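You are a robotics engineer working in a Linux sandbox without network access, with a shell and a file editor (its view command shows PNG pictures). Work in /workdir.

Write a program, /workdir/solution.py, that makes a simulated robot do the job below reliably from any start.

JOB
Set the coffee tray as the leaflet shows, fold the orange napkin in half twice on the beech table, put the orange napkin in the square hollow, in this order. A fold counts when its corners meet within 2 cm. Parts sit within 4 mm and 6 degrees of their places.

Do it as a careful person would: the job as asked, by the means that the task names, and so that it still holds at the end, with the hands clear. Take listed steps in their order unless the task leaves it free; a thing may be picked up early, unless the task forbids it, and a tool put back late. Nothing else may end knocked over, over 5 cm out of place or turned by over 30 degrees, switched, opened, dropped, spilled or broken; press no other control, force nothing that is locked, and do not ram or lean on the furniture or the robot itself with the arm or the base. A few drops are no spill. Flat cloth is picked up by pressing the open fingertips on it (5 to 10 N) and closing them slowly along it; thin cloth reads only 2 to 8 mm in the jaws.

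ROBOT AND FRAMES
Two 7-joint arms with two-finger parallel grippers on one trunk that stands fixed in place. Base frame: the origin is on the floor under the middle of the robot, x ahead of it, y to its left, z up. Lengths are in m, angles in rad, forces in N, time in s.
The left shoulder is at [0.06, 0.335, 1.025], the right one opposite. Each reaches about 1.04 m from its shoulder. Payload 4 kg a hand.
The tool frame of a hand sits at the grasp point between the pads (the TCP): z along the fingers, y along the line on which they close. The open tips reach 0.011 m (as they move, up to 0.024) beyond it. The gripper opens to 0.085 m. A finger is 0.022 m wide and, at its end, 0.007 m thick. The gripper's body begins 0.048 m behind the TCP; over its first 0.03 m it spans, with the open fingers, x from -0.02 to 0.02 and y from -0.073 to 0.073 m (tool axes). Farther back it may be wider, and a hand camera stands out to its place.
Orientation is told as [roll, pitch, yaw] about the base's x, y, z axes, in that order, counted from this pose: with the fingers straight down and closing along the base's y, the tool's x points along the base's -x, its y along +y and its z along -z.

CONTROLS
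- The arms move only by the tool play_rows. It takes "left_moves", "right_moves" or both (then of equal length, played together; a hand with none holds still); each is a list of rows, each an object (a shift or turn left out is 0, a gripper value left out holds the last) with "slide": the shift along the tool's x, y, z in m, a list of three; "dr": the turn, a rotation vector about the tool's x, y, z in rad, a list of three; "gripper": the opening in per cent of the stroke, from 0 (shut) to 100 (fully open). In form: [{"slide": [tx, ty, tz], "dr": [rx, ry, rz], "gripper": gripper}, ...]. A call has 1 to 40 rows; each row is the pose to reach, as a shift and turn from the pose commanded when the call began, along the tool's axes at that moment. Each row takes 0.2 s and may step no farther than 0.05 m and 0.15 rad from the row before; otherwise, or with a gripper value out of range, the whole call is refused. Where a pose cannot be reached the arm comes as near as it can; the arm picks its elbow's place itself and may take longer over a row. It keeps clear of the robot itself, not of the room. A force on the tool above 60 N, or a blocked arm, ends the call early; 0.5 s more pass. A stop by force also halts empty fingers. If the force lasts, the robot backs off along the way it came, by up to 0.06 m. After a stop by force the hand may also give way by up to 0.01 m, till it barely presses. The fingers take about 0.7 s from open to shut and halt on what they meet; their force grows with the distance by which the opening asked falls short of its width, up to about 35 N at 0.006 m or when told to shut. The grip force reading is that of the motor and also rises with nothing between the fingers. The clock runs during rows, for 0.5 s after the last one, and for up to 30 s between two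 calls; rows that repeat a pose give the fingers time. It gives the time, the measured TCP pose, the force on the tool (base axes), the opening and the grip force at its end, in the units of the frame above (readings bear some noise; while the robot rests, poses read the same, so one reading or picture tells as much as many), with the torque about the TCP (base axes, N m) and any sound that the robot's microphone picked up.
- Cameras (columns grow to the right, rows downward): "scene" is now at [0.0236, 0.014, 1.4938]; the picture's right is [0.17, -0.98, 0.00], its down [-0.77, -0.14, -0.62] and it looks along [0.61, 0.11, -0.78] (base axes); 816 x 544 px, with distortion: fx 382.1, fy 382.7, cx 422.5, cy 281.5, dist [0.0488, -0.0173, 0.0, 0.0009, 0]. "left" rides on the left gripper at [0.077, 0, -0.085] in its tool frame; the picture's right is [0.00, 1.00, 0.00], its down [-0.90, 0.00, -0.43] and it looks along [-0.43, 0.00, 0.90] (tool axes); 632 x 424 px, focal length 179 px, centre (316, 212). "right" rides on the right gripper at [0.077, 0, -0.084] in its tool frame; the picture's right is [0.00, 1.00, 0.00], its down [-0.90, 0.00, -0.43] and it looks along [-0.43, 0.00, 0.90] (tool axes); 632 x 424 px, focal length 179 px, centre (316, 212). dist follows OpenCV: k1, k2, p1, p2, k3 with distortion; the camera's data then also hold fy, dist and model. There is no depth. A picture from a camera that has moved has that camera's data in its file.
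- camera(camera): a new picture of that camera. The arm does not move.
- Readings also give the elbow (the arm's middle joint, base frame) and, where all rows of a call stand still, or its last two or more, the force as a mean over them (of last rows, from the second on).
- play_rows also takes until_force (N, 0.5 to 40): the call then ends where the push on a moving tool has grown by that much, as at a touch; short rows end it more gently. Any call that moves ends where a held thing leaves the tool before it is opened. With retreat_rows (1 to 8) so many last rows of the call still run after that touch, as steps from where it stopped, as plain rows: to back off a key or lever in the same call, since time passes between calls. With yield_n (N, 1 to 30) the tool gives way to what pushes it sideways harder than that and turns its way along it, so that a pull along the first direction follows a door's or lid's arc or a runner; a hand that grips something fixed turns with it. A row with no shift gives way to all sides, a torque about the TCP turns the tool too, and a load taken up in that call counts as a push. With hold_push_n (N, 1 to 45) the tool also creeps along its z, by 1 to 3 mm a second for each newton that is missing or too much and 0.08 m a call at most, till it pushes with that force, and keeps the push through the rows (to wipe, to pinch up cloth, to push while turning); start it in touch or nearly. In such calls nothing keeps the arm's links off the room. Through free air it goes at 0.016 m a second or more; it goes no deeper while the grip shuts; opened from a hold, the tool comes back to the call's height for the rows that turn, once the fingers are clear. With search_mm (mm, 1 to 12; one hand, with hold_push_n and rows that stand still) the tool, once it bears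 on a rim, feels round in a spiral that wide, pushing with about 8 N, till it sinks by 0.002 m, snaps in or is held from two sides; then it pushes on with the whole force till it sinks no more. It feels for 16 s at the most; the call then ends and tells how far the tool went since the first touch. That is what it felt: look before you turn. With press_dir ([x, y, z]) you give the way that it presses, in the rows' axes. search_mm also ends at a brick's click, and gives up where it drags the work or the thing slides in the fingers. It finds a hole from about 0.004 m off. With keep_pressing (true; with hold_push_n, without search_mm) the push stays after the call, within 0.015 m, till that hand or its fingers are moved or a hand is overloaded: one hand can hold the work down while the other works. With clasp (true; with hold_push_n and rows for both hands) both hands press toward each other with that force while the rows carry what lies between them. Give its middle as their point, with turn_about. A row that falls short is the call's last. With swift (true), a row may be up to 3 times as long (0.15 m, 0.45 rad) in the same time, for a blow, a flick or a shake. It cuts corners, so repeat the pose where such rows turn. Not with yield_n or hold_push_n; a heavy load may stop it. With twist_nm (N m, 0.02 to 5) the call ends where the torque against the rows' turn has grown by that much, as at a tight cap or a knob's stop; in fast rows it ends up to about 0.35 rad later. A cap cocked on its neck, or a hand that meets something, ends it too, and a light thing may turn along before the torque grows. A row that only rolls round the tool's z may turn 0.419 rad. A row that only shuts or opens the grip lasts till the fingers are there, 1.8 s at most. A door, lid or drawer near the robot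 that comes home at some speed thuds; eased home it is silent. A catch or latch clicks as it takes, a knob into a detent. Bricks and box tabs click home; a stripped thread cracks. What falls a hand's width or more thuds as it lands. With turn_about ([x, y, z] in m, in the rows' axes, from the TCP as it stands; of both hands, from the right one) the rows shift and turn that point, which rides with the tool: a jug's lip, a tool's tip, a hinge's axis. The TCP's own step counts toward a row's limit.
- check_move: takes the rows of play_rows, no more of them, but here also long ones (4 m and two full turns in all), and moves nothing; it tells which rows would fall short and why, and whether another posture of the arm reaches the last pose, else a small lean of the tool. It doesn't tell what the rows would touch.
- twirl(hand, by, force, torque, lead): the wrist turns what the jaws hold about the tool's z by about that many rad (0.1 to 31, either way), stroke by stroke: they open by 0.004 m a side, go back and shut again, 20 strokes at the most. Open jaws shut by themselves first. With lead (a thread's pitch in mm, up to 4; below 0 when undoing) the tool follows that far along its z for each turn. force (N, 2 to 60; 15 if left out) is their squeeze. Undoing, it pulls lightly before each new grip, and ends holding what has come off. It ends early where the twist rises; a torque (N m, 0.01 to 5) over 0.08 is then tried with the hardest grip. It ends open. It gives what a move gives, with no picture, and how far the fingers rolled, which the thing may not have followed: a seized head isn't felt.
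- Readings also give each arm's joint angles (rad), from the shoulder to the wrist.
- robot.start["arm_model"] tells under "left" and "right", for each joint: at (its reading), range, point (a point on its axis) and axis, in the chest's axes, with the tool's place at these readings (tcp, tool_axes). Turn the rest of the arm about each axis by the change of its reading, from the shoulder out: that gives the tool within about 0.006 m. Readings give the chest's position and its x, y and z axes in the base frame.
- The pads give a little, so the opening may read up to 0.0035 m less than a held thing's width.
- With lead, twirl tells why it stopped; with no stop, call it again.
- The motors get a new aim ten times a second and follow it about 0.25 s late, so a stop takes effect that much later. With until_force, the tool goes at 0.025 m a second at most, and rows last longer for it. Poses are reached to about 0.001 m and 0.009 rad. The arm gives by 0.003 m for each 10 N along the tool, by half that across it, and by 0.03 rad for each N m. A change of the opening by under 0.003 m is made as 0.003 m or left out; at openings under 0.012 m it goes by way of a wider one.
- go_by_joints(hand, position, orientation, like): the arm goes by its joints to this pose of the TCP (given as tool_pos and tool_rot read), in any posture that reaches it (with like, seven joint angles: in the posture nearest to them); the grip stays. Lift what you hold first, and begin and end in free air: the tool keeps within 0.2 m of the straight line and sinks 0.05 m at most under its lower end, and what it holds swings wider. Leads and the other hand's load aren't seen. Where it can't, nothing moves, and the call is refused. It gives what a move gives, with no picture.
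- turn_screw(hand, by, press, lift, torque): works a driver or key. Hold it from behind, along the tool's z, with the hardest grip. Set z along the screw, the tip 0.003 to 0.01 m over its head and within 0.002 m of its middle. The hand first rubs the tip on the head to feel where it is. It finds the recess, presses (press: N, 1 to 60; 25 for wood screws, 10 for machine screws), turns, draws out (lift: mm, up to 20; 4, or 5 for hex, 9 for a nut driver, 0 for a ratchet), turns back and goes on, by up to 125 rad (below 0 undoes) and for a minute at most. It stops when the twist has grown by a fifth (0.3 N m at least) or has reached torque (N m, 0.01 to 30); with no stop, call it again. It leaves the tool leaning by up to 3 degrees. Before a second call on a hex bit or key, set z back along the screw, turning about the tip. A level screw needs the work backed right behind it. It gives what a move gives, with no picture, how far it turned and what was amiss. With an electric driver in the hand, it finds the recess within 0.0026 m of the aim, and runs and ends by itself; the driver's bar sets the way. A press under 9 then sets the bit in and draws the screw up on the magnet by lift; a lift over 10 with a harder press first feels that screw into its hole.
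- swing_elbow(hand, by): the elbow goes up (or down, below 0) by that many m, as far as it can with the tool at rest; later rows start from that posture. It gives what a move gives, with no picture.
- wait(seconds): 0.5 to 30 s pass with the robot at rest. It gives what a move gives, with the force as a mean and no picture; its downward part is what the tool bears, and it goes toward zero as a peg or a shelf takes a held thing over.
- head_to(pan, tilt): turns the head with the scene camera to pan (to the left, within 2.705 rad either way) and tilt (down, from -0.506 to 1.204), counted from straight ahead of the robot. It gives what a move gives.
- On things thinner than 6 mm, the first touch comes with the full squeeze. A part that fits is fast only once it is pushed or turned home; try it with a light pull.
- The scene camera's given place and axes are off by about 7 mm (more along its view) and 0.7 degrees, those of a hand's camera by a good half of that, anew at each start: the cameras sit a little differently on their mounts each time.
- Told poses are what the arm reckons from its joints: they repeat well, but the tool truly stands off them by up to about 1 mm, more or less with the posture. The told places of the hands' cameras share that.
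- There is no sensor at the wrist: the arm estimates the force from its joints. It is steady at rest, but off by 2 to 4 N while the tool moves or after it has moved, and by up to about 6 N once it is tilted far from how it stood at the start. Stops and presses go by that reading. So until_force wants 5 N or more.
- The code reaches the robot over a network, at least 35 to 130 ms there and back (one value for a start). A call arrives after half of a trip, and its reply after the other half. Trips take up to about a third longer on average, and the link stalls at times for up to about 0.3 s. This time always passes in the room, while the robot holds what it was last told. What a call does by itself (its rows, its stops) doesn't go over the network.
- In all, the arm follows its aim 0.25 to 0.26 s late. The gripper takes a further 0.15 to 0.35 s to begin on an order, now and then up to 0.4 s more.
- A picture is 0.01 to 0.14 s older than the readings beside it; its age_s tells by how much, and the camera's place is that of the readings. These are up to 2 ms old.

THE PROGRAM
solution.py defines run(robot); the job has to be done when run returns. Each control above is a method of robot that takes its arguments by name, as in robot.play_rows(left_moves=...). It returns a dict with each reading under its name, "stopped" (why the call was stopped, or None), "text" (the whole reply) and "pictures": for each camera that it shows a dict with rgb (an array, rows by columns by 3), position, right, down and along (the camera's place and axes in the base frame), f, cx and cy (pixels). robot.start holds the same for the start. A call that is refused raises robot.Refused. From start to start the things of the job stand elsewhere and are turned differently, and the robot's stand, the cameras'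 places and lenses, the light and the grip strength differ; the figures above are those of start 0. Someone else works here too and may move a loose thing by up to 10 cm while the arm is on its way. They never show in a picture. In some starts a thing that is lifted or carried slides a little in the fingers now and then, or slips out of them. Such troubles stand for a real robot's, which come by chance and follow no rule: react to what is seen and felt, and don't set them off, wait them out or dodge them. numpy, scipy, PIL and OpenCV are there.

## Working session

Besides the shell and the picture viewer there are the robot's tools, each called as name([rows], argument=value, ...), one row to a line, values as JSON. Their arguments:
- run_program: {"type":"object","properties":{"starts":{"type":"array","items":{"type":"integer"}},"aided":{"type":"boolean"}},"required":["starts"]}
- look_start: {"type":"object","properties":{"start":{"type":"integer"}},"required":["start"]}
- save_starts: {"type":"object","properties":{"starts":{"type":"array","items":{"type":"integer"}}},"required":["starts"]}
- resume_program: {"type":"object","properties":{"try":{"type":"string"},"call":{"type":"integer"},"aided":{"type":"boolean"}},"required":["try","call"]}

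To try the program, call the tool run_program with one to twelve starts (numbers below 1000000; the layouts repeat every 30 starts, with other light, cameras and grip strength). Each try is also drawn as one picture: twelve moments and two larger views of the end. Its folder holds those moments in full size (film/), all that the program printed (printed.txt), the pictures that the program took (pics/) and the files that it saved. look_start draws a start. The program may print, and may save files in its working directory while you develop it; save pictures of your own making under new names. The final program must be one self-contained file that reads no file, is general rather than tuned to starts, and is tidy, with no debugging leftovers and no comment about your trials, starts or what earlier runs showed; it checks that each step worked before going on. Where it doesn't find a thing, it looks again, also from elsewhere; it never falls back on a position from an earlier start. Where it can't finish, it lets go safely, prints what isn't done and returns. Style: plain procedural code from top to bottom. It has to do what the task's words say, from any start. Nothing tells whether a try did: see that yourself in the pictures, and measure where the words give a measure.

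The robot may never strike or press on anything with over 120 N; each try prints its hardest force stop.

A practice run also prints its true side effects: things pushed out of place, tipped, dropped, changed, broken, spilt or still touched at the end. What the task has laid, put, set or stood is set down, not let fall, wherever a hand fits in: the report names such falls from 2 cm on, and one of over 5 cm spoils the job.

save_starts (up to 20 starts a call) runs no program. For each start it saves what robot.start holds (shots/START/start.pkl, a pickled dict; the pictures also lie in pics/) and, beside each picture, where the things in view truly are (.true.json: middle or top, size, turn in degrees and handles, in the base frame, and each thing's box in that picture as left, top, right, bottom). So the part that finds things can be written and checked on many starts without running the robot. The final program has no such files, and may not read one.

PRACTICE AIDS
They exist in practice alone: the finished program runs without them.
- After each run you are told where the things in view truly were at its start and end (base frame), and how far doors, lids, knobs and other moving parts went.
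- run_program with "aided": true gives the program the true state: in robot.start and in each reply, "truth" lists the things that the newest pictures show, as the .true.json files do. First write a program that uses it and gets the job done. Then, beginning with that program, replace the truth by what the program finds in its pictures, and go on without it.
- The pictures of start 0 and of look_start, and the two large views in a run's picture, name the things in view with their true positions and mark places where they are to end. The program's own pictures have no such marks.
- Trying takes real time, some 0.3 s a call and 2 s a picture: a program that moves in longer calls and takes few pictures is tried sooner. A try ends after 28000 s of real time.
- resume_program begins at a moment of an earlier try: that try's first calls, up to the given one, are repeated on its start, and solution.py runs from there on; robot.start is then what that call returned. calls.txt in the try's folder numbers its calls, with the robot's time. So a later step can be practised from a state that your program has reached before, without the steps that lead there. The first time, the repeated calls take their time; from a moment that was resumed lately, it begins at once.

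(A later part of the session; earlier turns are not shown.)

```bash
cd /workdir && cat src/c_parts.py src/w_run.py
```

```text
# ---------------------------------------------------------------- getting about

TRAVEL_HEIGHT = 0.145
# The hands keep to the front half of the table, clear of the leaflet.
WORK_DEPTH = 0.38


def rest_pose(hand):
    return at_height(shoulder(hand) + 0.46 * direction(0.35 * SIDE[hand]), 0.26), tool_axes(0.0, 0.2)


def route(hand, position, axes):
    """The way to a pose over all that stands on the table."""
    here, turned = pose(hand)
    return [(at_height(here, max(here[2], TRAVEL_HEIGHT)), turned),
            (at_height(position, max(position[2], TRAVEL_HEIGHT)), axes), (position, axes)]


def make_room(hand, point):
    """Send the other hand to its rest if it is near where this one is to work."""
    other = OTHER[hand]
    here = pose(other)[0]
    if (here[1] - point[1]) * SIDE[other] < 0.36 and np.linalg.norm(here - rest_pose(other)[0]) > 0.02:
        move({other: route(other, *rest_pose(other))})


def travel(hand, position, axes):
    make_room(hand, position)
    if np.linalg.norm(pose(hand)[0] - position) > 0.002 or np.abs(pose(hand)[1] - axes).max() > 0.02:
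        rise, *rest = route(hand, position, axes)
        if rise[0][2] > pose(hand)[0][2] + 0.01:
            move({hand: [rise]})
        move({hand: rest}, opening=STROKE)


def nearer_hand(point):
    return min(HANDS, key=lambda hand: np.linalg.norm(point - shoulder(hand)))


def look_at(point, distance=0.3, hand=None):
    hand = hand or nearer_hand(point)
    travel(hand, *view_pose(hand, point, distance))
    return look(hand)


def survey():
    """Find the table, learn how the hand cameras sit, and find the trays, the napkin and the parts."""
    robot = world["robot"]
    pan, tilt = robot.start["head pan, tilt"]
    for offset in (0.0, 0.6, -0.6, 1.2, -1.2):
        world["now"] = robot.head_to(pan=pan + offset, tilt=tilt)
        if find_table(prepared(snapshot("scene"))):
            break
    else:
        return False
    shots = {hand: [] for hand in HANDS}
    targets = {hand: np.array([0.18, 0.26 * SIDE[hand], 0.0]) for hand in HANDS}
    sense = {hand: np.sign(winding(hand)) for hand in HANDS}
    for distance in (0.3, 0.35):
        for heading, tilt in ((2.7, 0.1), (1.9, 0.45), (1.1, 0.0), (0.2, 0.2), (-0.6, 0.45)):
            move({hand: [view_pose(hand, target, distance, bearing(hand, target) + sense[hand] * heading, tilt)]
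                  for hand, target in targets.items()}, opening=STROKE)
            for hand in HANDS:
                shots[hand].append(snapshot(hand))
        mounts = {hand: find_mount(shots[hand]) for hand in HANDS}
        if all(sure for _, sure in mounts.values()):
            break
    world["mount"] = {hand: mounts[hand][0] for hand in HANDS}
    views = {hand: [prepared(remounted(shot, world["mount"][hand])) for shot in shots[hand][-4:]] for hand in HANDS}
    world["table tint"] = {hand: table_tint(views[hand]) for hand in HANDS}
    settle_table(views["left"] + views["right"])
    return take_stock(views["left"][1:] + views["right"][1:])


def take_stock(views):
    """Find the trays, the napkin and the loose parts; look again, also from elsewhere, for what is missing."""
    for x, y in ((0.2, 0.25), (0.12, 0.2), (0.3, 0.36), (None, None)):
        if views and find_tray(views, "tray") and find_tray(views, "blue tray"):
            find_heap(views)
            for name in [name for name in SECTIONS if name not in world["set"]]:
                place, score = find_part(views, name)
                if score > 0.33:
                    world[name] = place
            return True
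        if x is not None:
            views = [look_at(np.array([x, y * SIDE[hand], 0.0])) for hand in HANDS]
    return False


def peek_position(target, axes, height):
    """Where the TCP is at this height when its camera sees the target past what the fingers hold."""
    start = target - 0.066 * axes[:, 0]
    return start + (height - start[2]) / axes[2, 2] * axes[:, 2]


def two_looks(hand, target, axes):
    """Two close views of a place, from side by side."""
    views = []
    for side in (-0.045, 0.045):
        position = peek_position(target, axes, TRAVEL_HEIGHT) + side * axes[:, 1]
        travel(hand, position, within_reach(hand, position, axes))
        views.append(look(hand))
    return views


def search_for(name, near):
    """Look for a part near a place, then all over the table, and see from close by how it lies."""
    world.pop(name, None)
    places = grid([0.12, 0.33], [-0.4, -0.15, 0.1, 0.35], [0.0]).reshape(-1, 3)
    for point in [at_height(near, 0.0)] + sorted(places, key=lambda place: np.linalg.norm(place - near)):
        views = [look_at(point, 0.27)]
        place, score = find_fallen(views, name, [seat(name), *likely_spots(views, name, 3)])
        if score > 0.3:
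            middle = placed(place, part_middle(name))
            hand = nearer_hand(middle)
            views = two_looks(hand, middle, view_pose(hand, middle, 0.22)[1])
            place, score = find_fallen(views, name, [seat(name), at_height(middle, ground_height(middle))])
            if score > 0.33:
                world[name] = place
                return True
    return False


# ---------------------------------------------------------------- setting the tray

# Where an upright part is held: height on its axis, how far the fingertips go past that, and its width there.
HOLDS = {"holder": (0.029, 0.013, 0.057), "cup": (0.038, 0.007, 0.047), "dome": (0.032, 0.006, 0.014),
         "tumbler": (0.062, 0.018, 0.05), "dish": (0.026, 0.011, 0.059), "sweet": (0.014, 0.005, 0.038),
         "lid": (0.027, 0.008, 0.016)}
JAW_ROOM = 0.015


def hold_of(name):
    if world[name][1][2, 2] > 0.8:
        return HOLDS[name]
    return 1.2 * part_middle(name)[2], 0.006, 2 * SECTIONS[name][:, 0].max()


def obstacles(*but):
    """Points on the tops of the table, the trays, the heaped napkin and the parts."""
    ground = table_grid(0.008, 0.0).reshape(-1, 3)
    ground[:, 2] = ground_height(ground)
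    rim = placed(world["blue tray"], rectangle(BLUE_TRAY_SIZE - 0.004)[0] + 0.014 * UP)
    parts = [placed(world[name], SURFACES[name]) for name in SECTIONS if name in world and name not in but]
    return np.vstack([ground, rim, world["heap"], *parts])


def around(point, cloud):
    return cloud[np.linalg.norm(cloud - point, axis=1) < 0.25]


def clearance(position, axes, opening, cloud, enough=0.01):
    """The least gap between the gripper and the points, up to what is enough."""
    local = (cloud - position) @ axes
    boxes = gripper_boxes(opening)
    local = local[((local > boxes.min((0, 1)) - enough) & (local < boxes.max((0, 1)) + enough)).all(1), None]
    return np.maximum(boxes[:, 0] - local, local - boxes[:, 1]).max(-1).min(initial=enough)


def merit_of(hand, position, axes, opening, cloud):
    """How good a pose is to work in: in reach, clear of things, little twisted and leaning away from the shoulder."""
    ahead = direction(bearing(hand, position))
    twist = pose_numbers(hand, position, axes)[6] - bearing(hand, position)
    if abs(twist) > 2.7 or not all(reaches(hand, at_height(position, z), axes) for z in (position[2], TRAVEL_HEIGHT)):
        return -np.inf
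    gap, lean = clearance(position, axes, opening, cloud), at_height(axes[:, 2], 0.0)
    awry = np.linalg.norm(lean) * (np.linalg.norm(lean) - lean @ ahead)
    return 400 * min(gap, 0.004) + 100 * gap - 0.1 * twist ** 2 - 3 * awry


def grasp(name, place, axes):
    """The TCP's position for holding the part at this place, and the part's place in the tool frame."""
    height, depth, span = hold_of(name)
    position = placed(place, height * UP) - (tip_length(span) - depth) * axes[:, 2]
    return position, ((place[0] - position) @ axes, axes.T @ place[1])


def put_position(name, held, spot, axes):
    """The TCP's position at which the held part touches down on the spot."""
    return resting(name, spot, axes @ held[1])[0] - axes @ held[0]


def plan_carry(hand, name, goal):
    """How the hand best takes a level part to the goal: (hand, goal, axes to pick, axes to put), and its merit."""
    cloud = obstacles(name, SEATS[name][0])
    spots = world[name][0], goal + 0.016 * UP * (name == "sweet")
    clouds, plans = [around(spot, cloud) for spot in spots], []
    for tilt in np.arange(0.0, 0.75, 0.07):
        ends = []
        for spot, near in zip(spots, clouds):
            choices = [tool_axes(bearing(hand, spot) + twist, tilt) for twist in np.arange(-1.6, 2.1, 0.1)]
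            ends.append(best_of((axes, merit_of(hand, grasp(name, (spot, LEVEL), axes)[0], axes,
                                                HOLDS[name][2] + JAW_ROOM, near)) for axes in choices))
        plans.append(((hand, goal, ends[0][0], ends[1][0]), ends[0][1] + ends[1][1] - 0.5 * tilt - 4 * tilt ** 2))
    return best_of(plans)


def plan_righting(hand, name, goal):
    """Like plan_carry, for a tilted or fallen part that is to be set down as nearly upright as can be."""
    cloud, opening, axis = obstacles(name), hold_of(name)[2] + JAW_ROOM, world[name][1][:, 2]
    near, picks = around(world[name][0], cloud) - 0.002 * UP, []
    for offset, tilt, side in itertools.product(np.arange(-0.8, 0.9, 0.4), np.arange(0.05, 1.1, 0.125), (-1, 1)):
        along = tool_axes(bearing(hand, world[name][0]) + offset, tilt)[:, 2]
        across = side * unit(np.cross(along, axis))
        axes = np.column_stack([np.cross(across, along), across, along])
        merit = merit_of(hand, grasp(name, world[name], axes)[0], axes, opening, near)
        picks.append((axes, merit - 2 * np.arccos(-along @ axis) - tilt ** 2 + 0.3 * side))
    pick_axes, pick_merit = best_of(picks)
    held = grasp(name, world[name], pick_axes)[1]
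    needed = np.arctan2(held[1][0, 2], -held[1][2, 2])
    near, puts = around(goal, cloud) - 0.004 * UP, []
    for most, heading in itertools.product((0.65, 0.8, 0.95, 1.1), np.arange(0, 2 * np.pi, 0.2)):
        axes = tool_axes(heading, np.clip(needed, -most, most))
        merit = merit_of(hand, put_position(name, held, goal, axes), axes, opening, near)
        puts.append((axes, merit - 3 * max(abs(needed) - most, 0.0)))
    put_axes, put_merit = best_of(puts)
    return (hand, goal, pick_axes, put_axes), pick_merit + put_merit


def relay_spot(name):
    """A free and flat place, off the table's edge, that both hands reach well."""
    spots = grid(np.arange(0.1, 0.3, 0.015), np.arange(-0.4, 0.4, 0.015), [0.0]).reshape(-1, 3)
    spots[:, 2] = ground_height(spots)
    cloud, merits = obstacles(name), []
    for spot in spots:
        gaps = np.linalg.norm((cloud - spot)[:, :2], axis=1) - np.clip(cloud[:, 2], 0.01, 0.03)
        room = gaps[np.abs(cloud[:, 2] - spot[2]) > 0.002].min()
        strain = np.clip([np.linalg.norm(spot - shoulder(hand)) for hand in HANDS], 0.76, 0.9).sum()
        merits.append(10 * min(room, 0.04) - strain - 0.2 * np.linalg.norm(spot - [0.2, -0.1, 0.0]))
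    return spots[np.argmax(merits)]


def holds(hand):
    return abs(width(hand) - world["grip view"]["opening"]) < 0.004


def has_slid(name, view):
    """Whether the held part's edges have left the places that they had in the picture when it was gripped."""
    before = world["grip view"]
    place = placed(before["tool"], world["held"][0]), before["tool"][1] @ world["held"][1]
    points, tangents = part_outline(name, (before["position"] - place[0]) @ place[1])
    outline = placed(place, points), tangents @ place[1].T
    edges, normals, clear = nearest_edges(before, *outline, 3)
    now, _, found = nearest_edges({**view, "position": before["position"], "axes": before["axes"]}, *outline, 3)
    clear &= edge_strength(before, edges, normals) > 0.03
    world["score"] = (clear & found & (np.linalg.norm(now - edges, axis=1) < 1.1)).sum() / clear.sum()
    return (clear & found & (np.linalg.norm(now - edges, axis=1) < 1.1)).sum() < 0.5 * clear.sum()


def pick(hand, name, axes):
    """Look at the part from close by and grip it, unless it has been moved. Tells whether it is held."""
    top = at_height(placed(world[name], part_middle(name)), placed(world[name], SURFACES[name])[:, 2].max())
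    upright = axes if axes[2, 2] < -0.85 else tool_axes(pose_numbers(hand, top, axes)[6], 0.5, bearing(hand, top))
    position = peek_position(top, upright, max(top[2] + 0.06, 0.115))
    travel(hand, position, within_reach(hand, position, upright))
    place, score = find_part([look(hand)], name)
    if score < 0.3 or np.linalg.norm(place[0] - world[name][0]) > 0.008:
        return False
    world[name] = place
    span = hold_of(name)[2]
    position = grasp(name, place, axes)[0]
    move({hand: [(at_height(position, pose(hand)[0][2]), axes), (at_height(position, top[2] + 0.035), axes)]},
         opening=span + JAW_ROOM)
    move({hand: [(position, axes)]}, speed=0.05, until_force=10)
    if np.linalg.norm(pose(hand)[0] - position) < 0.007:
        grip([hand], np.linspace(span + JAW_ROOM, span - 0.01, 4))
    if abs(width(hand) - span + 0.001) > 0.005:
        let_go(hand, span + JAW_ROOM)
        return False
    world["grip view"] = look(hand)
    position, axes = pose(hand)
    world["held"] = (place[0] - position) @ axes * [1, 0, 1], axes.T @ place[1]
    return True


def let_go(hand, opening):
    grip([hand], np.linspace(width(hand), opening, 4)[1:])
    shift([hand], max(TRAVEL_HEIGHT - pose(hand)[0][2], 0.04) * UP, speed=0.12)


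def low_way(hand, start, goal, cloud, room):
    """The shares and places of a short way that goes round what is tall and keeps off the table's edge."""
    shares = np.linspace(0, 1, int(np.linalg.norm(goal - start) / 0.02) + 3)[:, None]
    bulge = np.sqrt(shares * (1 - shares)) * np.cross(UP, goal - start)
    tall = cKDTree(np.vstack([cloud[cloud[:, 2] > 0.02], shoulder(hand)])[:, :2])
    ways = []
    for first, last in itertools.product(np.arange(-8, 9) / 4, repeat=2):
        way = start + shares * (goal - start) + (first + shares * (last - first)) * bulge
        toll = 1 + 12 * (tall.query(way[:, :2])[0] < room) + 30 * ((way[:, 0] < 0.075) | (way[:, 0] > WORK_DEPTH))
        toll += 15 * (np.linalg.norm(way - shoulder(hand), axis=1) > 0.86)
        ways.append((way, -np.linalg.norm(np.diff(way, axis=0), axis=1) @ (toll[1:] + toll[:-1])))
    return zip(shares, best_of(ways)[0])


def carry(hand, name, goal, axes):
    """Bring the TCP over the goal, with the held part no higher than need be. Tells whether it is still held."""
    height, depth, span = HOLDS[name]
    margin = SECTIONS[name][:, 1].max() - height + depth
    cloud, radius = obstacles(name), SECTIONS[name][:, 0].max()
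    first, last = pose_numbers(hand, *pose(hand), winding(hand)), pose_numbers(hand, goal, axes)
    way = []
    for share, position in low_way(hand, first[:3], goal, cloud, radius + 0.02):
        turned = within_reach(hand, position, numbers_pose(first + share * (last - first))[1])
        body = position + placed(world["held"], SURFACES[name]) @ turned.T
        near = around(position, cloud)
        ground = near[cKDTree(body[:, :2]).query(near[:, :2])[0] < 0.007, 2].max(initial=0.0)
        position[2] += ground + np.clip(margin, 0.012, 0.023) - body[:, 2].min()
        while clearance(position, turned, span, near) < 0.006:
            position[2] += 0.004
        way.append((position, turned))
    heights = maximum_filter([position[2] for position, _ in way], 3)
    heights[[0, -1]] = np.maximum(heights[[0, -1]], [first[2], goal[2]])
    way = [(at_height(position, z), turned) for (position, turned), z in zip(way, heights)]
    return not move({hand: way[:1] + way}, speed=0.2) and holds(hand)


def see_tray(views):
    """Measure the coffee tray anew; what has been set on it goes along."""
    place, share = fit_outline(views, tray_outline, world["tray"], SLIDE_AND_SPIN, (5, 3, 2, 1.5))
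    if share < 0.4:
        turned = [(world["tray"][0], turn(angle * UP) @ world["tray"][1]) for angle in np.arange(-0.15, 0.16, 0.03)]
        place, _ = best_of(best_shift(views[0], lambda eye: [column[::4] for column in tray_outline(eye)],
                                      place, 0.1, 0.0025) for place in turned)
        place, share = fit_outline(views, tray_outline, place, SLIDE_AND_SPIN, (5, 3, 2, 1.5))
    world["score"] = share
    if share > 0.35:
        world["tray"] = place
        for name, foot in world["set"].items():
            world[name] = placed(place, foot), LEVEL
    return share > 0.35


def see_seat(view, name):
    base = SEATS[name][0]
    if not see_tray([view]):
        return False
    if base != "tray":
        rim = SECTIONS[base][:, 1].max() - 0.012
        world[base], _ = fit_outline([view], lambda eye: part_outline(base, eye, rim), world[base], SLIDE, (2, 1.5))
    return True


def lower(hand, position, axes, sink):
    """Lower the hand to a position, slowly over the last stretch. Tells how far short of it something stopped it."""
    over = at_height(position, pose(hand)[0][2]), axes
    move({hand: [over, over]}, speed=0.1)
    if over[0][2] < position[2] + sink + 0.008 or not move({hand: [(position + (sink + 0.005) * UP, axes)]},
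                                                           speed=0.05, until_force=8):
        move({hand: [(position, axes)]}, speed=0.01, until_force=7)
    return pose(hand)[0][2] - position[2]


def put_in_seat(hand, name, axes):
    """Look at the seat past the held part and lower the part into it, trying beside it if it meets a rim."""
    sink = SEATS[name][2]
    height = put_position(name, world["held"], seat(name), axes)[2] + sink + 0.015
    if not carry(hand, name, peek_position(seat(name) + sink * UP, axes, height), axes):
        return False
    view = look(hand)
    if not see_seat(view, name) or has_slid(name, view):
        return False
    # The fingers don't fit into the dish, so the sweet is let go when they are just over its rim.
    fingertips = HOLDS[name][0] - HOLDS[name][1] - 0.01 * abs(axes[2, 0])
    spare = max(sink - fingertips, 0.0) * (name == "sweet")
    position = put_position(name, world["held"], seat(name) + spare * UP, axes)
    if carry(hand, name, position, axes):
        for offset in np.vstack([np.zeros(3), 0.0022 * ring(6)[[0, 3, 1, 4, 2, 5]]]):
            if lower(hand, position + offset, axes, sink - spare) < 0.0035:
                return holds(hand)
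            shift([hand], 0.006 * UP)
            if not holds(hand) or has_slid(name, look(hand)):
                break
    return False


def see_seated(hand, name, axes):
    """See from two sides how the part has come to sit."""
    views = two_looks(hand, seat(name) + 0.03 * UP, axes)
    see_tray(views)
    freedom, hidden = (SLIDE, -1.0) if name == "sweet" else (ANY_WAY, SEATS[name][2])
    world[name], score = settle_part(views, name, (seat(name), LEVEL), freedom, hidden)
    world["score"] = world[name][0] - seat(name), world[name][1][:2, 2], score
    if score < 0.25:
        del world[name]


def is_home(name):
    """Whether the part was last seen level in its seat; from then on it is known by its place on the tray."""
    offset = placed(world[name], 2 * part_middle(name)) - 2 * part_middle(name) - seat(name)
    if np.hypot(*offset[:2]) < 0.005 and abs(offset[2]) < 0.0045 and world[name][1][2, 2] > np.cos(0.1):
        world[name] = seat(name) + at_height(offset, 0.0) / 2, LEVEL
        world["set"][name] = (world[name][0] - world["tray"][0]) @ world["tray"][1]
    return name in world["set"]


def plan_move(name):
    """Straight to the seat if one hand can do that, else to a free spot between the hands."""
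    foot, axes = world[name]
    if axes[2, 2] < 0.997:
        spot = relay_spot(name)
        return best_of(plan_righting(hand, name, spot) for hand in HANDS)
    plan, merit = plan_carry(nearer_hand(seat(name)), name, seat(name))
    if merit > 3.5 or np.linalg.norm(foot - shoulder(plan[0])) < 0.8:
        if np.ptp(ground_height(foot + SECTIONS[name][1, 0] * ring(16))) == 0:
            return plan, merit
    return plan_carry(nearer_hand(foot), name, relay_spot(name))


def set_part(name):
    """Bring a part to its seat; find it again and stand it up if it gets away. Tells whether it sits there."""
    near = world["blue tray"][0]
    for _ in range(14):
        if name not in world and not search_for(name, near):
            return False
        if is_home(name):
            return True
        (hand, goal, pick_axes, put_axes), merit = plan_move(name)
        if merit == -np.inf:
            return False
        make_room(hand, goal)
        near, opening = world[name][0], hold_of(name)[2] + JAW_ROOM
        if not pick(hand, name, pick_axes):
            del world[name]
            continue
        if np.array_equal(goal, seat(name)):
            if put_in_seat(hand, name, put_axes):
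                let_go(hand, opening)
                see_seated(hand, name, put_axes)
                near = seat(name)
                continue
            goal = relay_spot(name)
        position = put_position(name, world["held"], goal - 0.001 * UP, put_axes)
        if holds(hand) and carry(hand, name, position, put_axes):
            lower(hand, position, put_axes, 0.002)
        world[name], near = (goal, LEVEL), pose(hand)[0]
        if not holds(hand) or (put_axes @ world["held"][1])[2, 2] < 0.99:
            del world[name]
        let_go(hand, opening)
    return False


def run(robot):
    world.clear()
    world.update(robot=robot, now=robot.start, axes=LEVEL, origin=TABLE_HEIGHT * UP, set={}, heap=np.zeros((0, 3)))
    survey()
    for name in SECTIONS:
        if not set_part(name):
            print("Not done:", name)
            return
```

```bash
cd /workdir && cat src/z_dev.py src/x6.py; cat tmp/dev.py
```

```text
# ---- practice only
import pickle, time, functools, traceback
np.set_printoptions(suppress=True, linewidth=250, precision=4)
REC = []; TRUTH = {}; DEPTH = [0]; T0 = time.time(); NPIC = [0]
NAMES={'holder':'copper cup holder','cup':'porcelain cup','dome':'copper dome','tumbler':'teal tumbler','dish':'brass sweet dish','sweet':'pink sweet','lid':'brass dish lid','tray':'walnut coffee tray','blue tray':'blue cup tray'}
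def log(*a):
    with open('log.txt', 'a') as f: print(' ' * DEPTH[0], *a, file=f)
def brief(x):
    if isinstance(x, np.ndarray):
        if x.shape == (3, 3): return 'R(h%.2f t%.2f)' % (np.arctan2(x[1, 0], x[0, 0]), np.arccos(min(1, abs(x[2, 2]))))
        return str(x.round(4).tolist()) if x.size <= 12 else f'<{x.shape}>'
    if isinstance(x, dict): return '<view>' if 'rgb' in x else '{' + ', '.join(f'{k}:{brief(v)}' for k, v in x.items()) + '}'
    if isinstance(x, (list, tuple)): return '(' + ', '.join(brief(v) for v in x[:8]) + ')'
    if isinstance(x, (float, np.floating)): return '%.4f' % x
    return str(x)
class Spy:
    def __init__(s, r): s.r = r; s.start = r.start; s.Refused = r.Refused; s.keep('start', {}, r.start)
    def keep(s, n, kw, out):
        o = dict(out); o['pictures'] = {c: {**p, 'rgb': cv2.imencode('.png', p['rgb'])[1]} for c, p in (out.get('pictures') or {}).items()}
        REC.append(1)
        with open('rec.pkl', 'ab') as f: pickle.dump((n, kw, o), f)
        for t in out.get('truth') or []:
            old = TRUTH.get(t['name']); TRUTH[t['name']] = t
            if t['name'] in NAMES.values() and 'origin' in world and (old is None or np.abs(np.subtract(old['centre'], t['centre'])).max() > 0.0005 or old['tilt'] != t['tilt']):
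                log('   TRUE', t['name'], to_frame(t['centre'])[:2], 'foot %.3f' % (t['foot_top_z'][0] - 0.74), 'tilt', t['tilt'], 'yaw', t['yaw'])
            if 'napkin' in t['name'] and 'origin' in world and (old is None or np.abs(np.subtract(old['own_corners'], t['own_corners'])).max() > 0.002):
                log('   TRUE napkin', [(to_frame(c) * 1000).round().astype(int).tolist() for c in t['own_corners']], t.get('lies_open'), 'top %.3f' % (t['top_z'] - 0.74), {k: v for k, v in t.items() if k not in ('name','centre','corners','top_z','own_corners','lies_open','box')})
    def __getattr__(s, n):
        def call(**kw):
            out = getattr(s.r, n)(**kw)
            if n == 'camera': log(f'#{len(REC)} cam', kw['camera'])
            elif n != 'wait' and 'clock' in out:
                hs = [h for h in HANDS if h + '_moves' in kw]; old = world['now']; world['now'] = out; txt = []
                for h in hs:
                    p, A = pose(h); world['now'] = old; p0, A0 = pose(h); world['now'] = out
                    miss = np.linalg.norm(p0 + A0 @ kw[h + '_moves'][-1].get('slide', [0, 0, 0]) - p)
                    txt.append(f"{h[0].upper()}{len(kw[h + '_moves'])} {(p * 1000).round(1).tolist()} {brief(A)} F{np.round(out[h + '_ft_force']).astype(int).tolist()} w{out[h + '_width'] * 1000:.1f}" + (f' MISS{miss * 1000:.0f}' if miss > 0.004 else ''))
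                world['now'] = old
                extra = [l for l in out['text'].split('\n') if not l.startswith(('left_', 'right_', 'chest', 'head', 'clock')) and l.strip() and 'joints allow' not in l]
                log(f"#{len(REC)} t{out['clock']:.0f}/{time.time() - T0:.0f}", n if n != 'play_rows' else '', *txt, ' '.join(extra)[:260])
            s.keep(n, kw, out)
            return out
        return call
def traced(f):
    @functools.wraps(f)
    def g(*a, **k):
        quiet = f.__name__.startswith(('find_', 'see_', 'plan_', 'relay', 'has_'))
        if not quiet: log('>', f.__name__, brief(a), brief(k) if k else '')
        world.pop('score', None); DEPTH[0] += 1
        if not quiet:
            with open('worlds.pkl', 'ab') as fh: pickle.dump((len(REC), f.__name__, {k: v for k, v in world.items() if k not in ('robot', 'now')}), fh)
        out = f(*a, **k); DEPTH[0] -= 1
        name = next((x for x in a if isinstance(x, str) and x in NAMES), None)
        log('<', f.__name__, name or '', brief(out), brief(world.pop('score', '')), brief(world[name]) if name in world and quiet else '')
        return out
    return g
for _n in 'find_table find_mount take_stock find_tray find_part set_part plan_carry relay_spot pick put_in_seat see_tray see_seat lower see_seated find_fallen search_for plan_righting has_slid'.split() + globals().get('TRACE', []):
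    if _n in globals(): globals()[_n] = traced(globals()[_n])
import os
SIG = {(0.5321, 0.5318, 0.4581, -0.0395): 0, (0.4877, 0.4111, 0.3763, -0.0158): 1, (0.557, 0.4305, 0.4473, -0.1064): 2, (0.454, -0.07, 0.4972, -0.5646): 3, (0.4483, 0.4238, 0.5316, -0.1119): 4, (0.3026, 0.7392, 0.4592, -0.0259): 5, (0.5453, 0.4393, 0.536, -0.0886): 6, (0.4837, 0.3988, 0.3735, -0.0432): 7, (0.4726, 0.3909, 0.4577, -0.0445): 8, (0.4383, 0.4483, 0.5377, -0.0792): 9, (0.4758, 0.5836, 0.3759, -0.0078): 10, (0.436, 0.5259, 0.3764, 0.0143): 11, (0.4613, 0.4244, 0.376, 0.0011): 12, (0.4925, 0.3036, 0.5251, -0.1391): 13, (0.4586, 0.4407, 0.4561, -0.0567): 14, (0.4638, 0.4221, 0.376, -0.0069): 15, (0.4807, 0.533, 0.4547, -0.0653): 16, (0.4822, 0.4008, 0.3738, -0.0413): 17, (0.5636, 0.4211, 0.4557, -0.0604): 18, (0.541, 0.4205, 0.445, -0.1151): 19, (0.316, 0.7266, 0.4545, -0.0708): 20, (0.5723, 0.4314, 0.3749, -0.0295): 21, (0.456, 0.2956, 0.4529, -0.0807): 22, (0.4974, 0.4645, 0.4567, -0.0538): 23, (0.4939, 0.4715, 0.4508, -0.0891): 24, (0.3042, 0.7347, 0.4524, -0.0825): 25, (0.4972, 0.5655, 0.3755, 0.0183): 26, (0.5086, 0.3667, 0.3749, -0.0309): 27, (0.5183, 0.4683, 0.3761, -0.0107): 28, (0.4942, 0.4519, 0.3751, -0.0297): 29}
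def layout(robot): return SIG[min(SIG, key=lambda k: np.abs(np.subtract(k, list(robot.start['left_tool_pos'][:2]) + list(robot.start['right_tool_pos'][:2]))).sum())]
_run = run
def run(robot):
    log(os.getcwd(), layout(robot))
    try: _run(Spy(robot))
    except Exception: log(traceback.format_exc()); print(traceback.format_exc()[-600:])
    print('real', round(time.time() - T0), 'clock', world['now']['clock'])


def plan_upset(hand, name, goal):
    """Like plan_carry, for a tilted or fallen part that is to be set down as nearly upright as can be."""
    cloud, opening, axis = obstacles(name), hold_of(name)[2] + JAW_ROOM, -world[name][1][:, 2]
    near, picks = around(world[name][0], cloud) - 0.002 * UP, []
    for offset, tilt, side in itertools.product(np.arange(-0.8, 0.9, 0.4), np.arange(0.05, 1.1, 0.125), (-1, 1)):
        along = tool_axes(bearing(hand, world[name][0]) + offset, tilt)[:, 2]
        across = side * unit(np.cross(along, axis))
        axes = np.column_stack([np.cross(across, along), across, along])
        merit = merit_of(hand, grasp(name, world[name], axes)[0], axes, opening, near)
        picks.append((axes, merit - 2 * np.arccos(-along @ axis) - tilt ** 2 + 0.3 * side))
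    pick_axes, pick_merit = best_of(picks)
    held = grasp(name, world[name], pick_axes)[1]
    needed = np.arctan2(-held[1][0, 2], held[1][2, 2])
    near, puts = around(goal, cloud) - 0.004 * UP, []
    for most, heading in itertools.product((0.65, 0.8, 0.95, 1.1), np.arange(0, 2 * np.pi, 0.2)):
        axes = tool_axes(heading, np.clip(needed, -most, most))
        merit = merit_of(hand, put_position(name, held, goal, axes), axes, opening, near)
        puts.append((axes, merit - 3 * max(abs(needed) - most, 0.0)))
    put_axes, put_merit = best_of(puts)
    return (hand, goal, pick_axes, put_axes), pick_merit + put_merit



def upset(name, mode, rng):
    for step in mode:
        for _ in range(3):
            spot = relay_spot(name)
            if step == 'r': (hand, goal, pa, pu), merit = plan_carry('left', name, spot)
            elif step == 'u': (hand, goal, pa, pu), merit = best_of(plan_upset(h, name, spot) for h in HANDS)
            else:
                hand, goal = nearer_hand(spot), spot; a = world[name][1][:, 2]; b = bearing(hand, spot)
                h = b + (np.arctan2(a[1], a[0]) - b + np.pi / 2) % np.pi - np.pi / 2
                pa, pu = tool_axes(h, 0), tool_axes(b + np.clip(wrap(h - b + rng.choice([-1, 1]) * rng.uniform(1.2, 3)), -2.6, 2.6), 0)
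            make_room(hand, goal); opening = hold_of(name)[2] + JAW_ROOM
            log('UPSET', name, step)
            ok = pick(hand, name, pa)
            if ok:
                p = put_position(name, world['held'], goal + 0.002 * UP, pu)
                if carry(hand, name, p, pu): lower(hand, p, pu, 0.002)
                let_go(hand, 0.085)
            if not search_for(name, goal): return
            if ok: break
PLAN = {0: dict(holder='ru', tumbler='rus'), 1: dict(cup='rus', sweet='ruu'), 2: dict(dome='ru', dish='ruu'), 4: dict(holder='ruu', lid='ru'),
        9: dict(cup='ruu', tumbler='ruu'), 16: dict(dish='rus', sweet='rus')}
def run(robot):
    world.clear()
    world.update(robot=robot, now=robot.start, axes=LEVEL, origin=TABLE_HEIGHT * UP, set={}, heap=np.zeros((0, 3)))
    survey(); plan = PLAN.get(layout(robot), {}); rng = np.random.default_rng(layout(robot))
    for name in SECTIONS:
        if name in plan: upset(name, plan[name], rng)
        if not set_part(name):
            print("Not done:", name)
            return
import glob,pickle,time,sys
for f in sorted(glob.glob('/workdir/src/[a-w]_*.py')): exec(compile(open(f).read(),f,'exec'))
np.set_printoptions(suppress=True,linewidth=200,precision=4)
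def load9(s):
    p=pickle.load(open(f'/workdir/runs/009_start{s}/pics.pkl','rb')); world.update(axes=np.eye(3),origin=np.array([0,0,0.74])); V={}; th={}
    for n,q in p.items():
        world['now']=q['state']; V[n]=make_view(n[:-1],q); th.update({t['name']:t for t in q['truth']})
    for h in HANDS:
        v0=V[h+'0']; A=v0['axes'].T@v0['tool'][1]; b=v0['axes'].T@(v0['tool'][0]-v0['position'])
        for n,v in V.items():
            if n.startswith(h): v['tool']=v['position']+v['axes']@b,v['axes']@A
    return V,th
import json
def load_shot(s):
    st=pickle.load(open(f'/workdir/shots/{s}/start.pkl','rb')); world.update(axes=np.eye(3),origin=np.array([0,0,0.74]),now=st); th={}
    for f in glob.glob(f'/workdir/shots/{s}/pics/*.true.json'): th.update({t['name']:t for t in json.load(open(f))['things']})
    return {c:make_view(c,p) for c,p in st['pictures'].items()},th
NAMES={'holder':'copper cup holder','cup':'porcelain cup','dome':'copper dome','tumbler':'teal tumbler','dish':'brass sweet dish','sweet':'pink sweet','lid':'brass dish lid','tray':'walnut coffee tray','blue tray':'blue cup tray'}
def draw(view,pts,centre,half=45,zoom=4):
    c=project(view,centre); M=np.array([[zoom,0,-zoom*(c[0]-half)],[0,zoom,-zoom*(c[1]-half)]],float)
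    im=cv2.warpAffine(view['rgb'][...,::-1].copy(),M,(int(2*half*zoom),)*2,flags=cv2.INTER_CUBIC)
    for p in project(view,pts): cv2.circle(im,tuple(np.clip(M@[*p,1],-9999,9999).round().astype(int).tolist()),0,(0,255,0),-1)
    return im
def sheet(tiles,n,f='/workdir/tmp/a.png'):
    tiles=list(tiles)
    while len(tiles)%n: tiles.append(tiles[0]*0)
    cv2.imwrite(f,np.vstack([np.hstack(tiles[i:i+n]) for i in range(0,len(tiles),n)]))
def yaw(R): return round(np.degrees(np.arctan2(R[1,0],R[0,0])),1)
def loads(f):
    out=[]
    with open(f,'rb') as fh:
        while True:
            try: out.append(pickle.load(fh))
            except EOFError: return out
def load_run(d):
    d=glob.glob(f'/workdir/runs/{d}')[0]
    return loads(d+'/rec.pkl'),loads(d+'/worlds.pkl')
def restore(run,k):
    rec,ws=run; w=([w for w in ws if w[0]<=k] or ws[:1])[-1][2]
    world.clear(); world.update(pickle.loads(pickle.dumps(w))); world['now']=[r[2] for r in rec[:k+1] if 'left_tool_pos' in r[2]][-1]
def truth_at(run,k):
    th={}
    for r in run[0][:k+1]: th.update({t['name']:t for t in r[2].get('truth') or []})
    return th
def view_at(run,k,cal=True):
    rec=run[0]; c=rec[k][1]['camera']; p=dict(rec[k][2]['pictures'][c]); p['rgb']=cv2.imdecode(p['rgb'],1)
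    old=world.get('now'); world['now']=[r[2] for r in rec[:k+1] if 'left_tool_pos' in r[2]][-1]
    v=make_view(c,p); world['now']=old
    return prepared(remounted(v,world['mount'].get(c,np.zeros(6)))) if cal else v
def cams(run): return [k for k,r in enumerate(run[0]) if r[0]=='camera']
```

```bash
cd /workdir && grep -n "set_part" runs/012_start1/log.txt; awk '/> set_part \(dome/,0' runs/012_start1/log.txt | grep -v "cam \|napkin" | cut -c1-200 | head -120
```

```text
34: > set_part (holder) 
100: < set_part holder True  
238: > set_part (cup) 
367: < set_part cup True  
368: > set_part (dome) 
1746: < set_part dome False  
 > set_part (dome) 
  < plan_carry dome ((right, [0.302, -0.2409, 0.058], R(h-0.77 t0.00), R(h-1.28 t0.00)), -inf)  ([0.2515, 0.251, 0.004], R(h0.00 t0.00))
  < relay_spot dome [0.19, -0.13, 0.0]  ([0.2515, 0.251, 0.004], R(h0.00 t0.00))
  < plan_carry dome ((left, [0.19, -0.13, 0.0], R(h0.68 t0.00), R(h-0.49 t0.00)), 5.1640)  ([0.2515, 0.251, 0.004], R(h0.00 t0.00))
  #247 t403/769  R12 [17.2, -634.1, 258.7] R(h0.00 t0.20) F[0, -1, -1] w85.3 
  > pick (left, dome, R(h0.68 t0.00)) 
   #248 t406/773  L8 [200.7, 211.0, 116.0] R(h0.69 t0.01) F[0, -2, 0] w85.3 
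   < find_part dome (([0.2516, 0.2495, 0.004], R(h0.00 t0.00)), 0.6094)  ([0.2515, 0.251, 0.004], R(h0.00 t0.00))
   #251 t408/778  L3 [252.7, 250.4, 80.3] R(h0.69 t0.00) F[0, -2, 0] w28.8 
   #252 t410/780  L3 [250.3, 248.7, 51.8] R(h0.69 t0.00) F[0, -2, 2] w28.8 
   #253 t412/783  L4 [250.5, 248.8, 52.4] R(h0.69 t0.00) F[0, -1, 2] w13.7 
      TRUE copper dome [0.2506 0.2493] foot 0.004 tilt 0 yaw -87.0
  < pick dome True  
  #256 t419/799  L25 [187.7, -129.6, 62.7] R(h-0.49 t0.01) F[0, 0, 0] w13.7 
     TRUE copper dome [ 0.1867 -0.1291] foot 0.014 tilt 1 yaw -155.0
  > lower (left, [0.1889, -0.1295, 0.0475], R(h-0.49 t0.00), 0.0020) 
   #257 t421/804  L2 [188.4, -130.1, 62.5] R(h-0.49 t0.00) F[1, 0, 0] w13.7 
      TRUE copper dome [ 0.1887 -0.1301] foot 0.014 tilt 0 yaw -155.0
   #258 t422/806  L1 [189.1, -128.4, 54.3] R(h-0.49 t0.01) F[0, -1, 0] w13.7 
      TRUE copper dome [ 0.1887 -0.1281] foot 0.006 tilt 1 yaw -155.0
   #259 t423/808  L4 [189.0, -130.1, 48.4] R(h-0.49 t0.01) F[1, -1, 2] w13.7 
      TRUE copper dome [ 0.1887 -0.1301] foot 0.000 tilt 0 yaw -155.0
  < lower  0.0009  
  #260 t425/811  L3 [188.8, -129.9, 47.6] R(h-0.49 t0.01) F[1, -1, 0] w29.6 
     TRUE copper dome [ 0.1887 -0.1301] foot 0.000 tilt 0 yaw -155.0
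  #261 t427/813  L5 [188.6, -130.1, 144.8] R(h-0.49 t0.00) F[1, -1, 1] w29.6 
  < plan_carry dome ((right, [0.302, -0.2409, 0.058], R(h0.52 t0.21), R(h0.32 t0.21)), 4.9186)  ([0.19, -0.13, 0.0], R(h0.00 t0.00))
  #262 t431/818  L14 [13.3, 352.4, 260.9] R(h-0.00 t0.20) F[0, -2, 1] w29.6 
  > pick (right, dome, R(h0.52 t0.21)) 
   #263 t434/821  R13 [117.2, -170.8, 115.8] R(h0.52 t0.21) F[1, 0, 0] w85.3 
   < find_part dome (([0.1898, -0.1313, 0.0], R(h0.00 t0.00)), 0.5118)  ([0.19, -0.13, 0.0], R(h0.00 t0.00))
   #266 t437/826  R3 [186.6, -133.8, 73.3] R(h0.52 t0.21) F[2, 0, -1] w29.2 
   #267 t438/827  R3 [186.9, -133.0, 50.3] R(h0.52 t0.21) F[1, -1, 1] w29.2 
   #268 t440/830  R4 [186.9, -133.0, 50.4] R(h0.53 t0.21) F[2, -1, 1] w14.1 
      TRUE copper dome [ 0.1898 -0.1311] foot 0.000 tilt 0 yaw -155.0
  < pick dome True  
  > put_in_seat (right, dome, R(h0.32 t0.21)) 
   #271 t445/838  R12 [223.7, -267.3, 128.9] R(h0.31 t0.21) F[1, -1, 0] w14.1 
      TRUE copper dome [ 0.2265 -0.2659] foot 0.078 tilt 0 yaw -167.0
      TRUE copper dome [ 0.2275 -0.2649] foot 0.078 tilt 0 yaw -167.0
    < see_tray  True 0.8507 
   < see_seat dome True  ([0.1898, -0.1313, 0.0], R(h0.00 t0.00))
   < has_slid dome False 0.8611 ([0.1898, -0.1313, 0.0], R(h0.00 t0.00))
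   #274 t449/844  R9 [299.1, -243.8, 127.2] R(h0.31 t0.21) F[0, -1, -1] w14.1 
      TRUE copper dome [ 0.3024 -0.2425] foot 0.077 tilt 0 yaw -167.0
   > lower (right, [0.2994, -0.2429, 0.1084], R(h0.32 t0.21), 0.0060) 
    #275 t450/846  R2 [300.1, -242.4, 127.9] R(h0.32 t0.21) F[-2, 1, 1] w14.1 
       TRUE copper dome [ 0.3034 -0.2414] foot 0.077 tilt 0 yaw -167.0
    #276 t450/847  R1 [299.3, -242.6, 119.2] R(h0.32 t0.22) F[0, -1, 1] w14.1 
       TRUE copper dome [ 0.3024 -0.2415] foot 0.069 tilt 0 yaw -167.0
    #277 t452/849  R6 [299.6, -242.5, 114.0] R(h0.31 t0.21) F[0, -1, 6] w14.1 MISS6 
       TRUE copper dome [ 0.3034 -0.2414] foot 0.064 tilt 0 yaw -167.0
   < lower  0.0056  
   #278 t453/851  R1 [299.2, -242.2, 114.3] R(h0.31 t0.21) F[0, -1, 1] w14.1 MISS6 
      TRUE copper dome [ 0.3024 -0.2415] foot 0.064 tilt 0 yaw -167.0
      TRUE copper dome [ 0.3024 -0.2425] foot 0.064 tilt 0 yaw -167.0
   < has_slid dome False 0.7778 ([0.1898, -0.1313, 0.0], R(h0.00 t0.00))
   > lower (right, [0.3016, -0.2429, 0.1084], R(h0.32 t0.21), 0.0060) 
    #281 t455/856  R2 [302.1, -242.9, 114.3] R(h0.32 t0.21) F[0, 0, 0] w14.1 
       TRUE copper dome [ 0.3054 -0.2414] foot 0.064 tilt 0 yaw -167.0
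    #282 t457/858  R3 [301.7, -242.6, 114.1] R(h0.31 t0.22) F[1, 0, 6] w14.1 MISS6 
       TRUE copper dome [ 0.3054 -0.2414] foot 0.064 tilt 0 yaw -167.0
   < lower  0.0057  
   #283 t458/860  R1 [301.3, -242.6, 114.9] R(h0.31 t0.21) F[0, 1, 0] w14.1 MISS5 
      TRUE copper dome [ 0.3044 -0.2414] foot 0.065 tilt 0 yaw -167.0
   < has_slid dome False 0.8056 ([0.1898, -0.1313, 0.0], R(h0.00 t0.00))
   > lower (right, [0.2972, -0.2429, 0.1084], R(h0.32 t0.21), 0.0060) 
    #286 t460/865  R2 [296.7, -243.5, 115.3] R(h0.32 t0.21) F[2, 1, -1] w14.1 
       TRUE copper dome [ 0.3004 -0.2425] foot 0.065 tilt 0 yaw -167.0
    #287 t462/868  R4 [298.0, -242.5, 114.2] R(h0.31 t0.21) F[0, 1, 1] w14.1 MISS6 stopped in row 4 (right hand): the force on the tool changed by as much as was asked; the commanded pose now lies on 
       TRUE copper cup holder [ 0.3024 -0.2415] foot 0.008 tilt 0 yaw -166.0
       TRUE copper dome [ 0.3014 -0.2415] foot 0.064 tilt 1 yaw -167.0
   < lower  0.0058  
   #288 t464/870  R1 [296.8, -242.8, 119.1] R(h0.31 t0.21) F[2, 0, 0] w14.1 
      TRUE copper cup holder [ 0.3024 -0.2405] foot 0.008 tilt 0 yaw -166.0
      TRUE copper dome [ 0.3004 -0.2415] foot 0.068 tilt 1 yaw -167.0
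   < has_slid dome False 0.6944 ([0.1898, -0.1313, 0.0], R(h0.00 t0.00))
   > lower (right, [0.3005, -0.241, 0.1084], R(h0.32 t0.21), 0.0060) 
    #291 t466/875  R2 [300.5, -241.1, 119.2] R(h0.31 t0.21) F[0, 0, -1] w14.1 
       TRUE copper dome [ 0.3034 -0.2394] foot 0.069 tilt 1 yaw -167.0
    #292 t468/878  R6 [300.7, -241.0, 114.5] R(h0.31 t0.21) F[2, -2, 1] w14.1 MISS6 stopped in row 6 (right hand): the force on the tool changed by as much as was asked; the commanded pose now lies on
       TRUE copper dome [ 0.3034 -0.2394] foot 0.064 tilt 1 yaw -167.0
   < lower  0.0061  
   #293 t469/879  R1 [300.3, -241.3, 119.9] R(h0.31 t0.21) F[0, 0, -2] w14.1 
      TRUE copper dome [ 0.3034 -0.2404] foot 0.069 tilt 1 yaw -167.0
      TRUE copper dome [ 0.3034 -0.2394] foot 0.069 tilt 1 yaw -167.0
   < has_slid dome False 0.7778 ([0.1898, -0.1313, 0.0], R(h0.00 t0.00))
   > lower (right, [0.2983, -0.2448, 0.1084], R(h0.32 t0.21), 0.0060) 
    #296 t471/883  R2 [298.9, -245.1, 120.2] R(h0.32 t0.21) F[1, 0, 0] w14.1 
       TRUE copper dome [ 0.3024 -0.2435] foot 0.070 tilt 1 yaw -167.0
    #297 t473/888  R6 [298.8, -244.6, 114.3] R(h0.31 t0.21) F[-2, -1, 2] w14.1 MISS6 stopped in row 6 (right hand): the force on the tool changed by as much as was asked; the commanded pose now lies o
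       TRUE copper cup holder [ 0.3024 -0.2415] foot 0.008 tilt 0 yaw -166.0
       TRUE copper dome [ 0.3024 -0.2435] foot 0.064 tilt 1 yaw -167.0
   < lower  0.0059  
   #298 t474/890  R1 [298.9, -244.7, 120.0] R(h0.31 t0.21) F[2, 0, -3] w14.1 
      TRUE copper cup holder [ 0.3024 -0.2405] foot 0.008 tilt 0 yaw -166.0
      TRUE copper dome [ 0.3024 -0.2435] foot 0.069 tilt 1 yaw -167.0
   < has_slid dome False 0.8056 ([0.1898, -0.1313, 0.0], R(h0.00 t0.00))
   > lower (right, [0.2983, -0.241, 0.1084], R(h0.32 t0.21), 0.0060) 
    #301 t476/894  R2 [298.4, -240.7, 120.0] R(h0.31 t0.21) F[-1, -1, -2] w14.1 
       TRUE copper dome [ 0.3014 -0.2395] foot 0.069 tilt 1 yaw -167.0
    #302 t478/897  R6 [298.2, -240.6, 114.5] R(h0.31 t0.21) F[-1, 0, 2] w14.1 MISS6 stopped in row 6 (right hand): the force on the tool changed by as much as was asked; the commanded pose now lies on
       TRUE copper cup holder [ 0.3024 -0.2415] foot 0.008 tilt 0 yaw -166.0
       TRUE copper dome [ 0.3014 -0.2395] foot 0.064 tilt 1 yaw -167.0
   < lower  0.0061  
   #303 t479/899  R1 [298.2, -240.8, 120.2] R(h0.31 t0.21) F[0, 1, -2] w14.1 
      TRUE copper cup holder [ 0.3024 -0.2405] foot 0.008 tilt 0 yaw -166.0
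      TRUE copper dome [ 0.3014 -0.2395] foot 0.069 tilt 1 yaw -167.0
      TRUE copper dome [ 0.3014 -0.2395] foot 0.070 tilt 1 yaw -167.0
   < has_slid dome False 0.7500 ([0.1898, -0.1313, 0.0], R(h0.00 t0.00))
   > lower (right, [0.3005, -0.2448, 0.1084], R(h0.32 t0.21), 0.0060) 
    #306 t481/903  R2 [300.6, -245.1, 120.0] R(h0.32 t0.21) F[-1, 0, -2] w14.1 
       TRUE copper dome [ 0.3034 -0.2434] foot 0.069 tilt 1 yaw -167.0
    #307 t483/907  R6 [301.1, -245.0, 114.3] R(h0.32 t0.21) F[0, -1, 1] w14.1 MISS6 stopped in row 6 (right hand): the force on the tool changed by as much as was asked; the commanded pose now lies on
       TRUE copper dome [ 0.3044 -0.2434] foot 0.064 tilt 1 yaw -167.0
   < lower  0.0059  
   #308 t484/909  R1 [300.8, -245.3, 120.6] R(h0.32 t0.21) F[1, -2, -2] w14.1 
      TRUE copper dome [ 0.3044 -0.2434] foot 0.070 tilt 1 yaw -167.0
      TRUE copper dome [ 0.3034 -0.2434] foot 0.069 tilt 1 yaw -167.0
   < has_slid dome False 0.7222 ([0.1898, -0.1313, 0.0], R(h0.00 t0.00))
```

```bash
cd /workdir && sed -n 100,367p runs/012_start1/log.txt | grep "UPSET\|find_fallen\|set_part\|plan_r\|see_seated\|pick\|TRUE porcelain" | cut -c1-170 | awk '{ if ($0 ~ /TRUE/) {last=$0} else { if (last!="") print last; last=""; print } }'
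```

```text
 < set_part holder True  
 UPSET cup r
 > pick (left, cup, R(h0.20 t0.00)) 
     TRUE porcelain cup [0.1703 0.3138] foot 0.004 tilt 1 yaw 82.0
 < pick cup True  
    TRUE porcelain cup [ 0.1897 -0.1291] foot 0.000 tilt 0 yaw 44.0
  < find_fallen cup (([0.187, -0.1265, 0.0333], R(h-0.00 t0.03)), 0.7394)  
  < find_fallen cup (([0.1898, -0.1298, 0.0], R(h0.00 t0.00)), 0.7455)  
 UPSET cup u
 > pick (right, cup, R(h0.52 t1.05)) 
     TRUE porcelain cup [ 0.1897 -0.1301] foot 0.000 tilt 0 yaw 44.0
 < pick cup True  
    TRUE porcelain cup [ 0.1928 -0.1311] foot -0.004 tilt 90 yaw -88.0
  < find_fallen cup (([0.2135, -0.1308, 0.0303], R(h-0.09 t1.56)), 0.8644)  
  < find_fallen cup (([0.1921, -0.1338, 0.0476], R(h-0.17 t0.05)), 0.2628)  
  < find_fallen cup (([0.1709, -0.1324, 0.026], R(h0.15 t1.56)), 0.6376)  
  < find_fallen cup (([0.1916, -0.1286, 0.0473], R(h-0.10 t0.08)), 0.2706)  
  < find_fallen cup (([0.2182, -0.1319, 0.0305], R(h0.00 t1.52)), 0.8542)  
  < find_fallen cup (([0.1922, -0.1298, 0.0477], R(h0.17 t0.05)), 0.2863)  
  < find_fallen cup (([0.2425, -0.067, 0.0258], R(h-1.35 t1.54)), 0.2563)  
  < find_fallen cup (([0.2171, -0.1258, 0.0285], R(h-0.88 t1.57)), 0.7436)  
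  < find_fallen cup (([0.2137, -0.1301, 0.0265], R(h-2.48 t1.54)), 0.7125)  
 UPSET cup s
 > pick (left, cup, R(h0.05 t0.00)) 
     TRUE porcelain cup [ 0.1918 -0.1311] foot -0.005 tilt 91 yaw -84.0
 < pick cup True  
    TRUE porcelain cup [ 0.1897 -0.1241] foot -0.001 tilt 90 yaw -74.0
  < find_fallen cup (([0.1707, -0.1304, 0.0304], R(h-1.17 t1.53)), 0.8488)  
  < find_fallen cup (([0.2104, -0.1182, 0.0259], R(h-1.28 t1.57)), 0.4444)  
 > set_part (cup) 
  < plan_righting cup ((left, [0.19, -0.13, 0.0], R(h-2.75 t0.55), R(h-0.48 t1.05)), 2.4849)  ([0.2104, -0.1182, 0.0259], R(h-1.28 t1.57))
  < plan_righting cup ((right, [0.19, -0.13, 0.0], R(h0.13 t0.67), R(h-3.08 t0.80)), 1.3860)  ([0.2104, -0.1182, 0.0259], R(h-1.28 t1.57))
  > pick (left, cup, R(h-2.75 t0.55)) 
      TRUE porcelain cup [ 0.1887 -0.1221] foot -0.001 tilt 90 yaw -74.0
  < pick cup True  
      TRUE porcelain cup [ 0.1928 -0.1311] foot 0.000 tilt 180 yaw -38.0
  > pick (right, cup, R(h0.52 t0.21)) 
      TRUE porcelain cup [ 0.1928 -0.1321] foot 0.000 tilt 180 yaw -38.0
  < pick cup True  
       TRUE porcelain cup [ 0.3024 -0.2405] foot 0.022 tilt 180 yaw -50.0
  < see_seated cup None ([0.0022, -0.0036, -0.0016], [-0.0259, 0.1046], 0.4636) ([0.3039, -0.2449, 0.0204], R(h-0.00 t0.11))
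  < plan_righting cup ((left, [0.19, -0.13, 0.0], R(h-0.84 t0.55), R(h-0.48 t0.45)), 3.6527)  ([0.3039, -0.2449, 0.0204], R(h-0.00 t0.11))
  < plan_righting cup ((right, [0.19, -0.13, 0.0], R(h0.85 t0.17), R(h0.60 t0.21)), 4.5948)  ([0.3039, -0.2449, 0.0204], R(h-0.00 t0.11))
  > pick (right, cup, R(h0.85 t0.17)) 
      TRUE porcelain cup [ 0.3044 -0.2414] foot 0.022 tilt 180 yaw -51.0
  < pick cup True  
     TRUE porcelain cup [ 0.1917 -0.1271] foot 0.000 tilt 180 yaw -63.0
  > pick (right, cup, R(h0.52 t0.21)) 
      TRUE porcelain cup [ 0.1927 -0.1281] foot 0.000 tilt 180 yaw -63.0
  < pick cup True  
       TRUE porcelain cup [ 0.3034 -0.2404] foot 0.022 tilt 180 yaw -74.0
  < see_seated cup None ([-0.0002, 0.0008, 0.0018], [0.0144, 0.0019], 0.3909) ([0.3016, -0.2406, 0.0238], R(h-0.00 t0.01))
 < set_part cup True  
```

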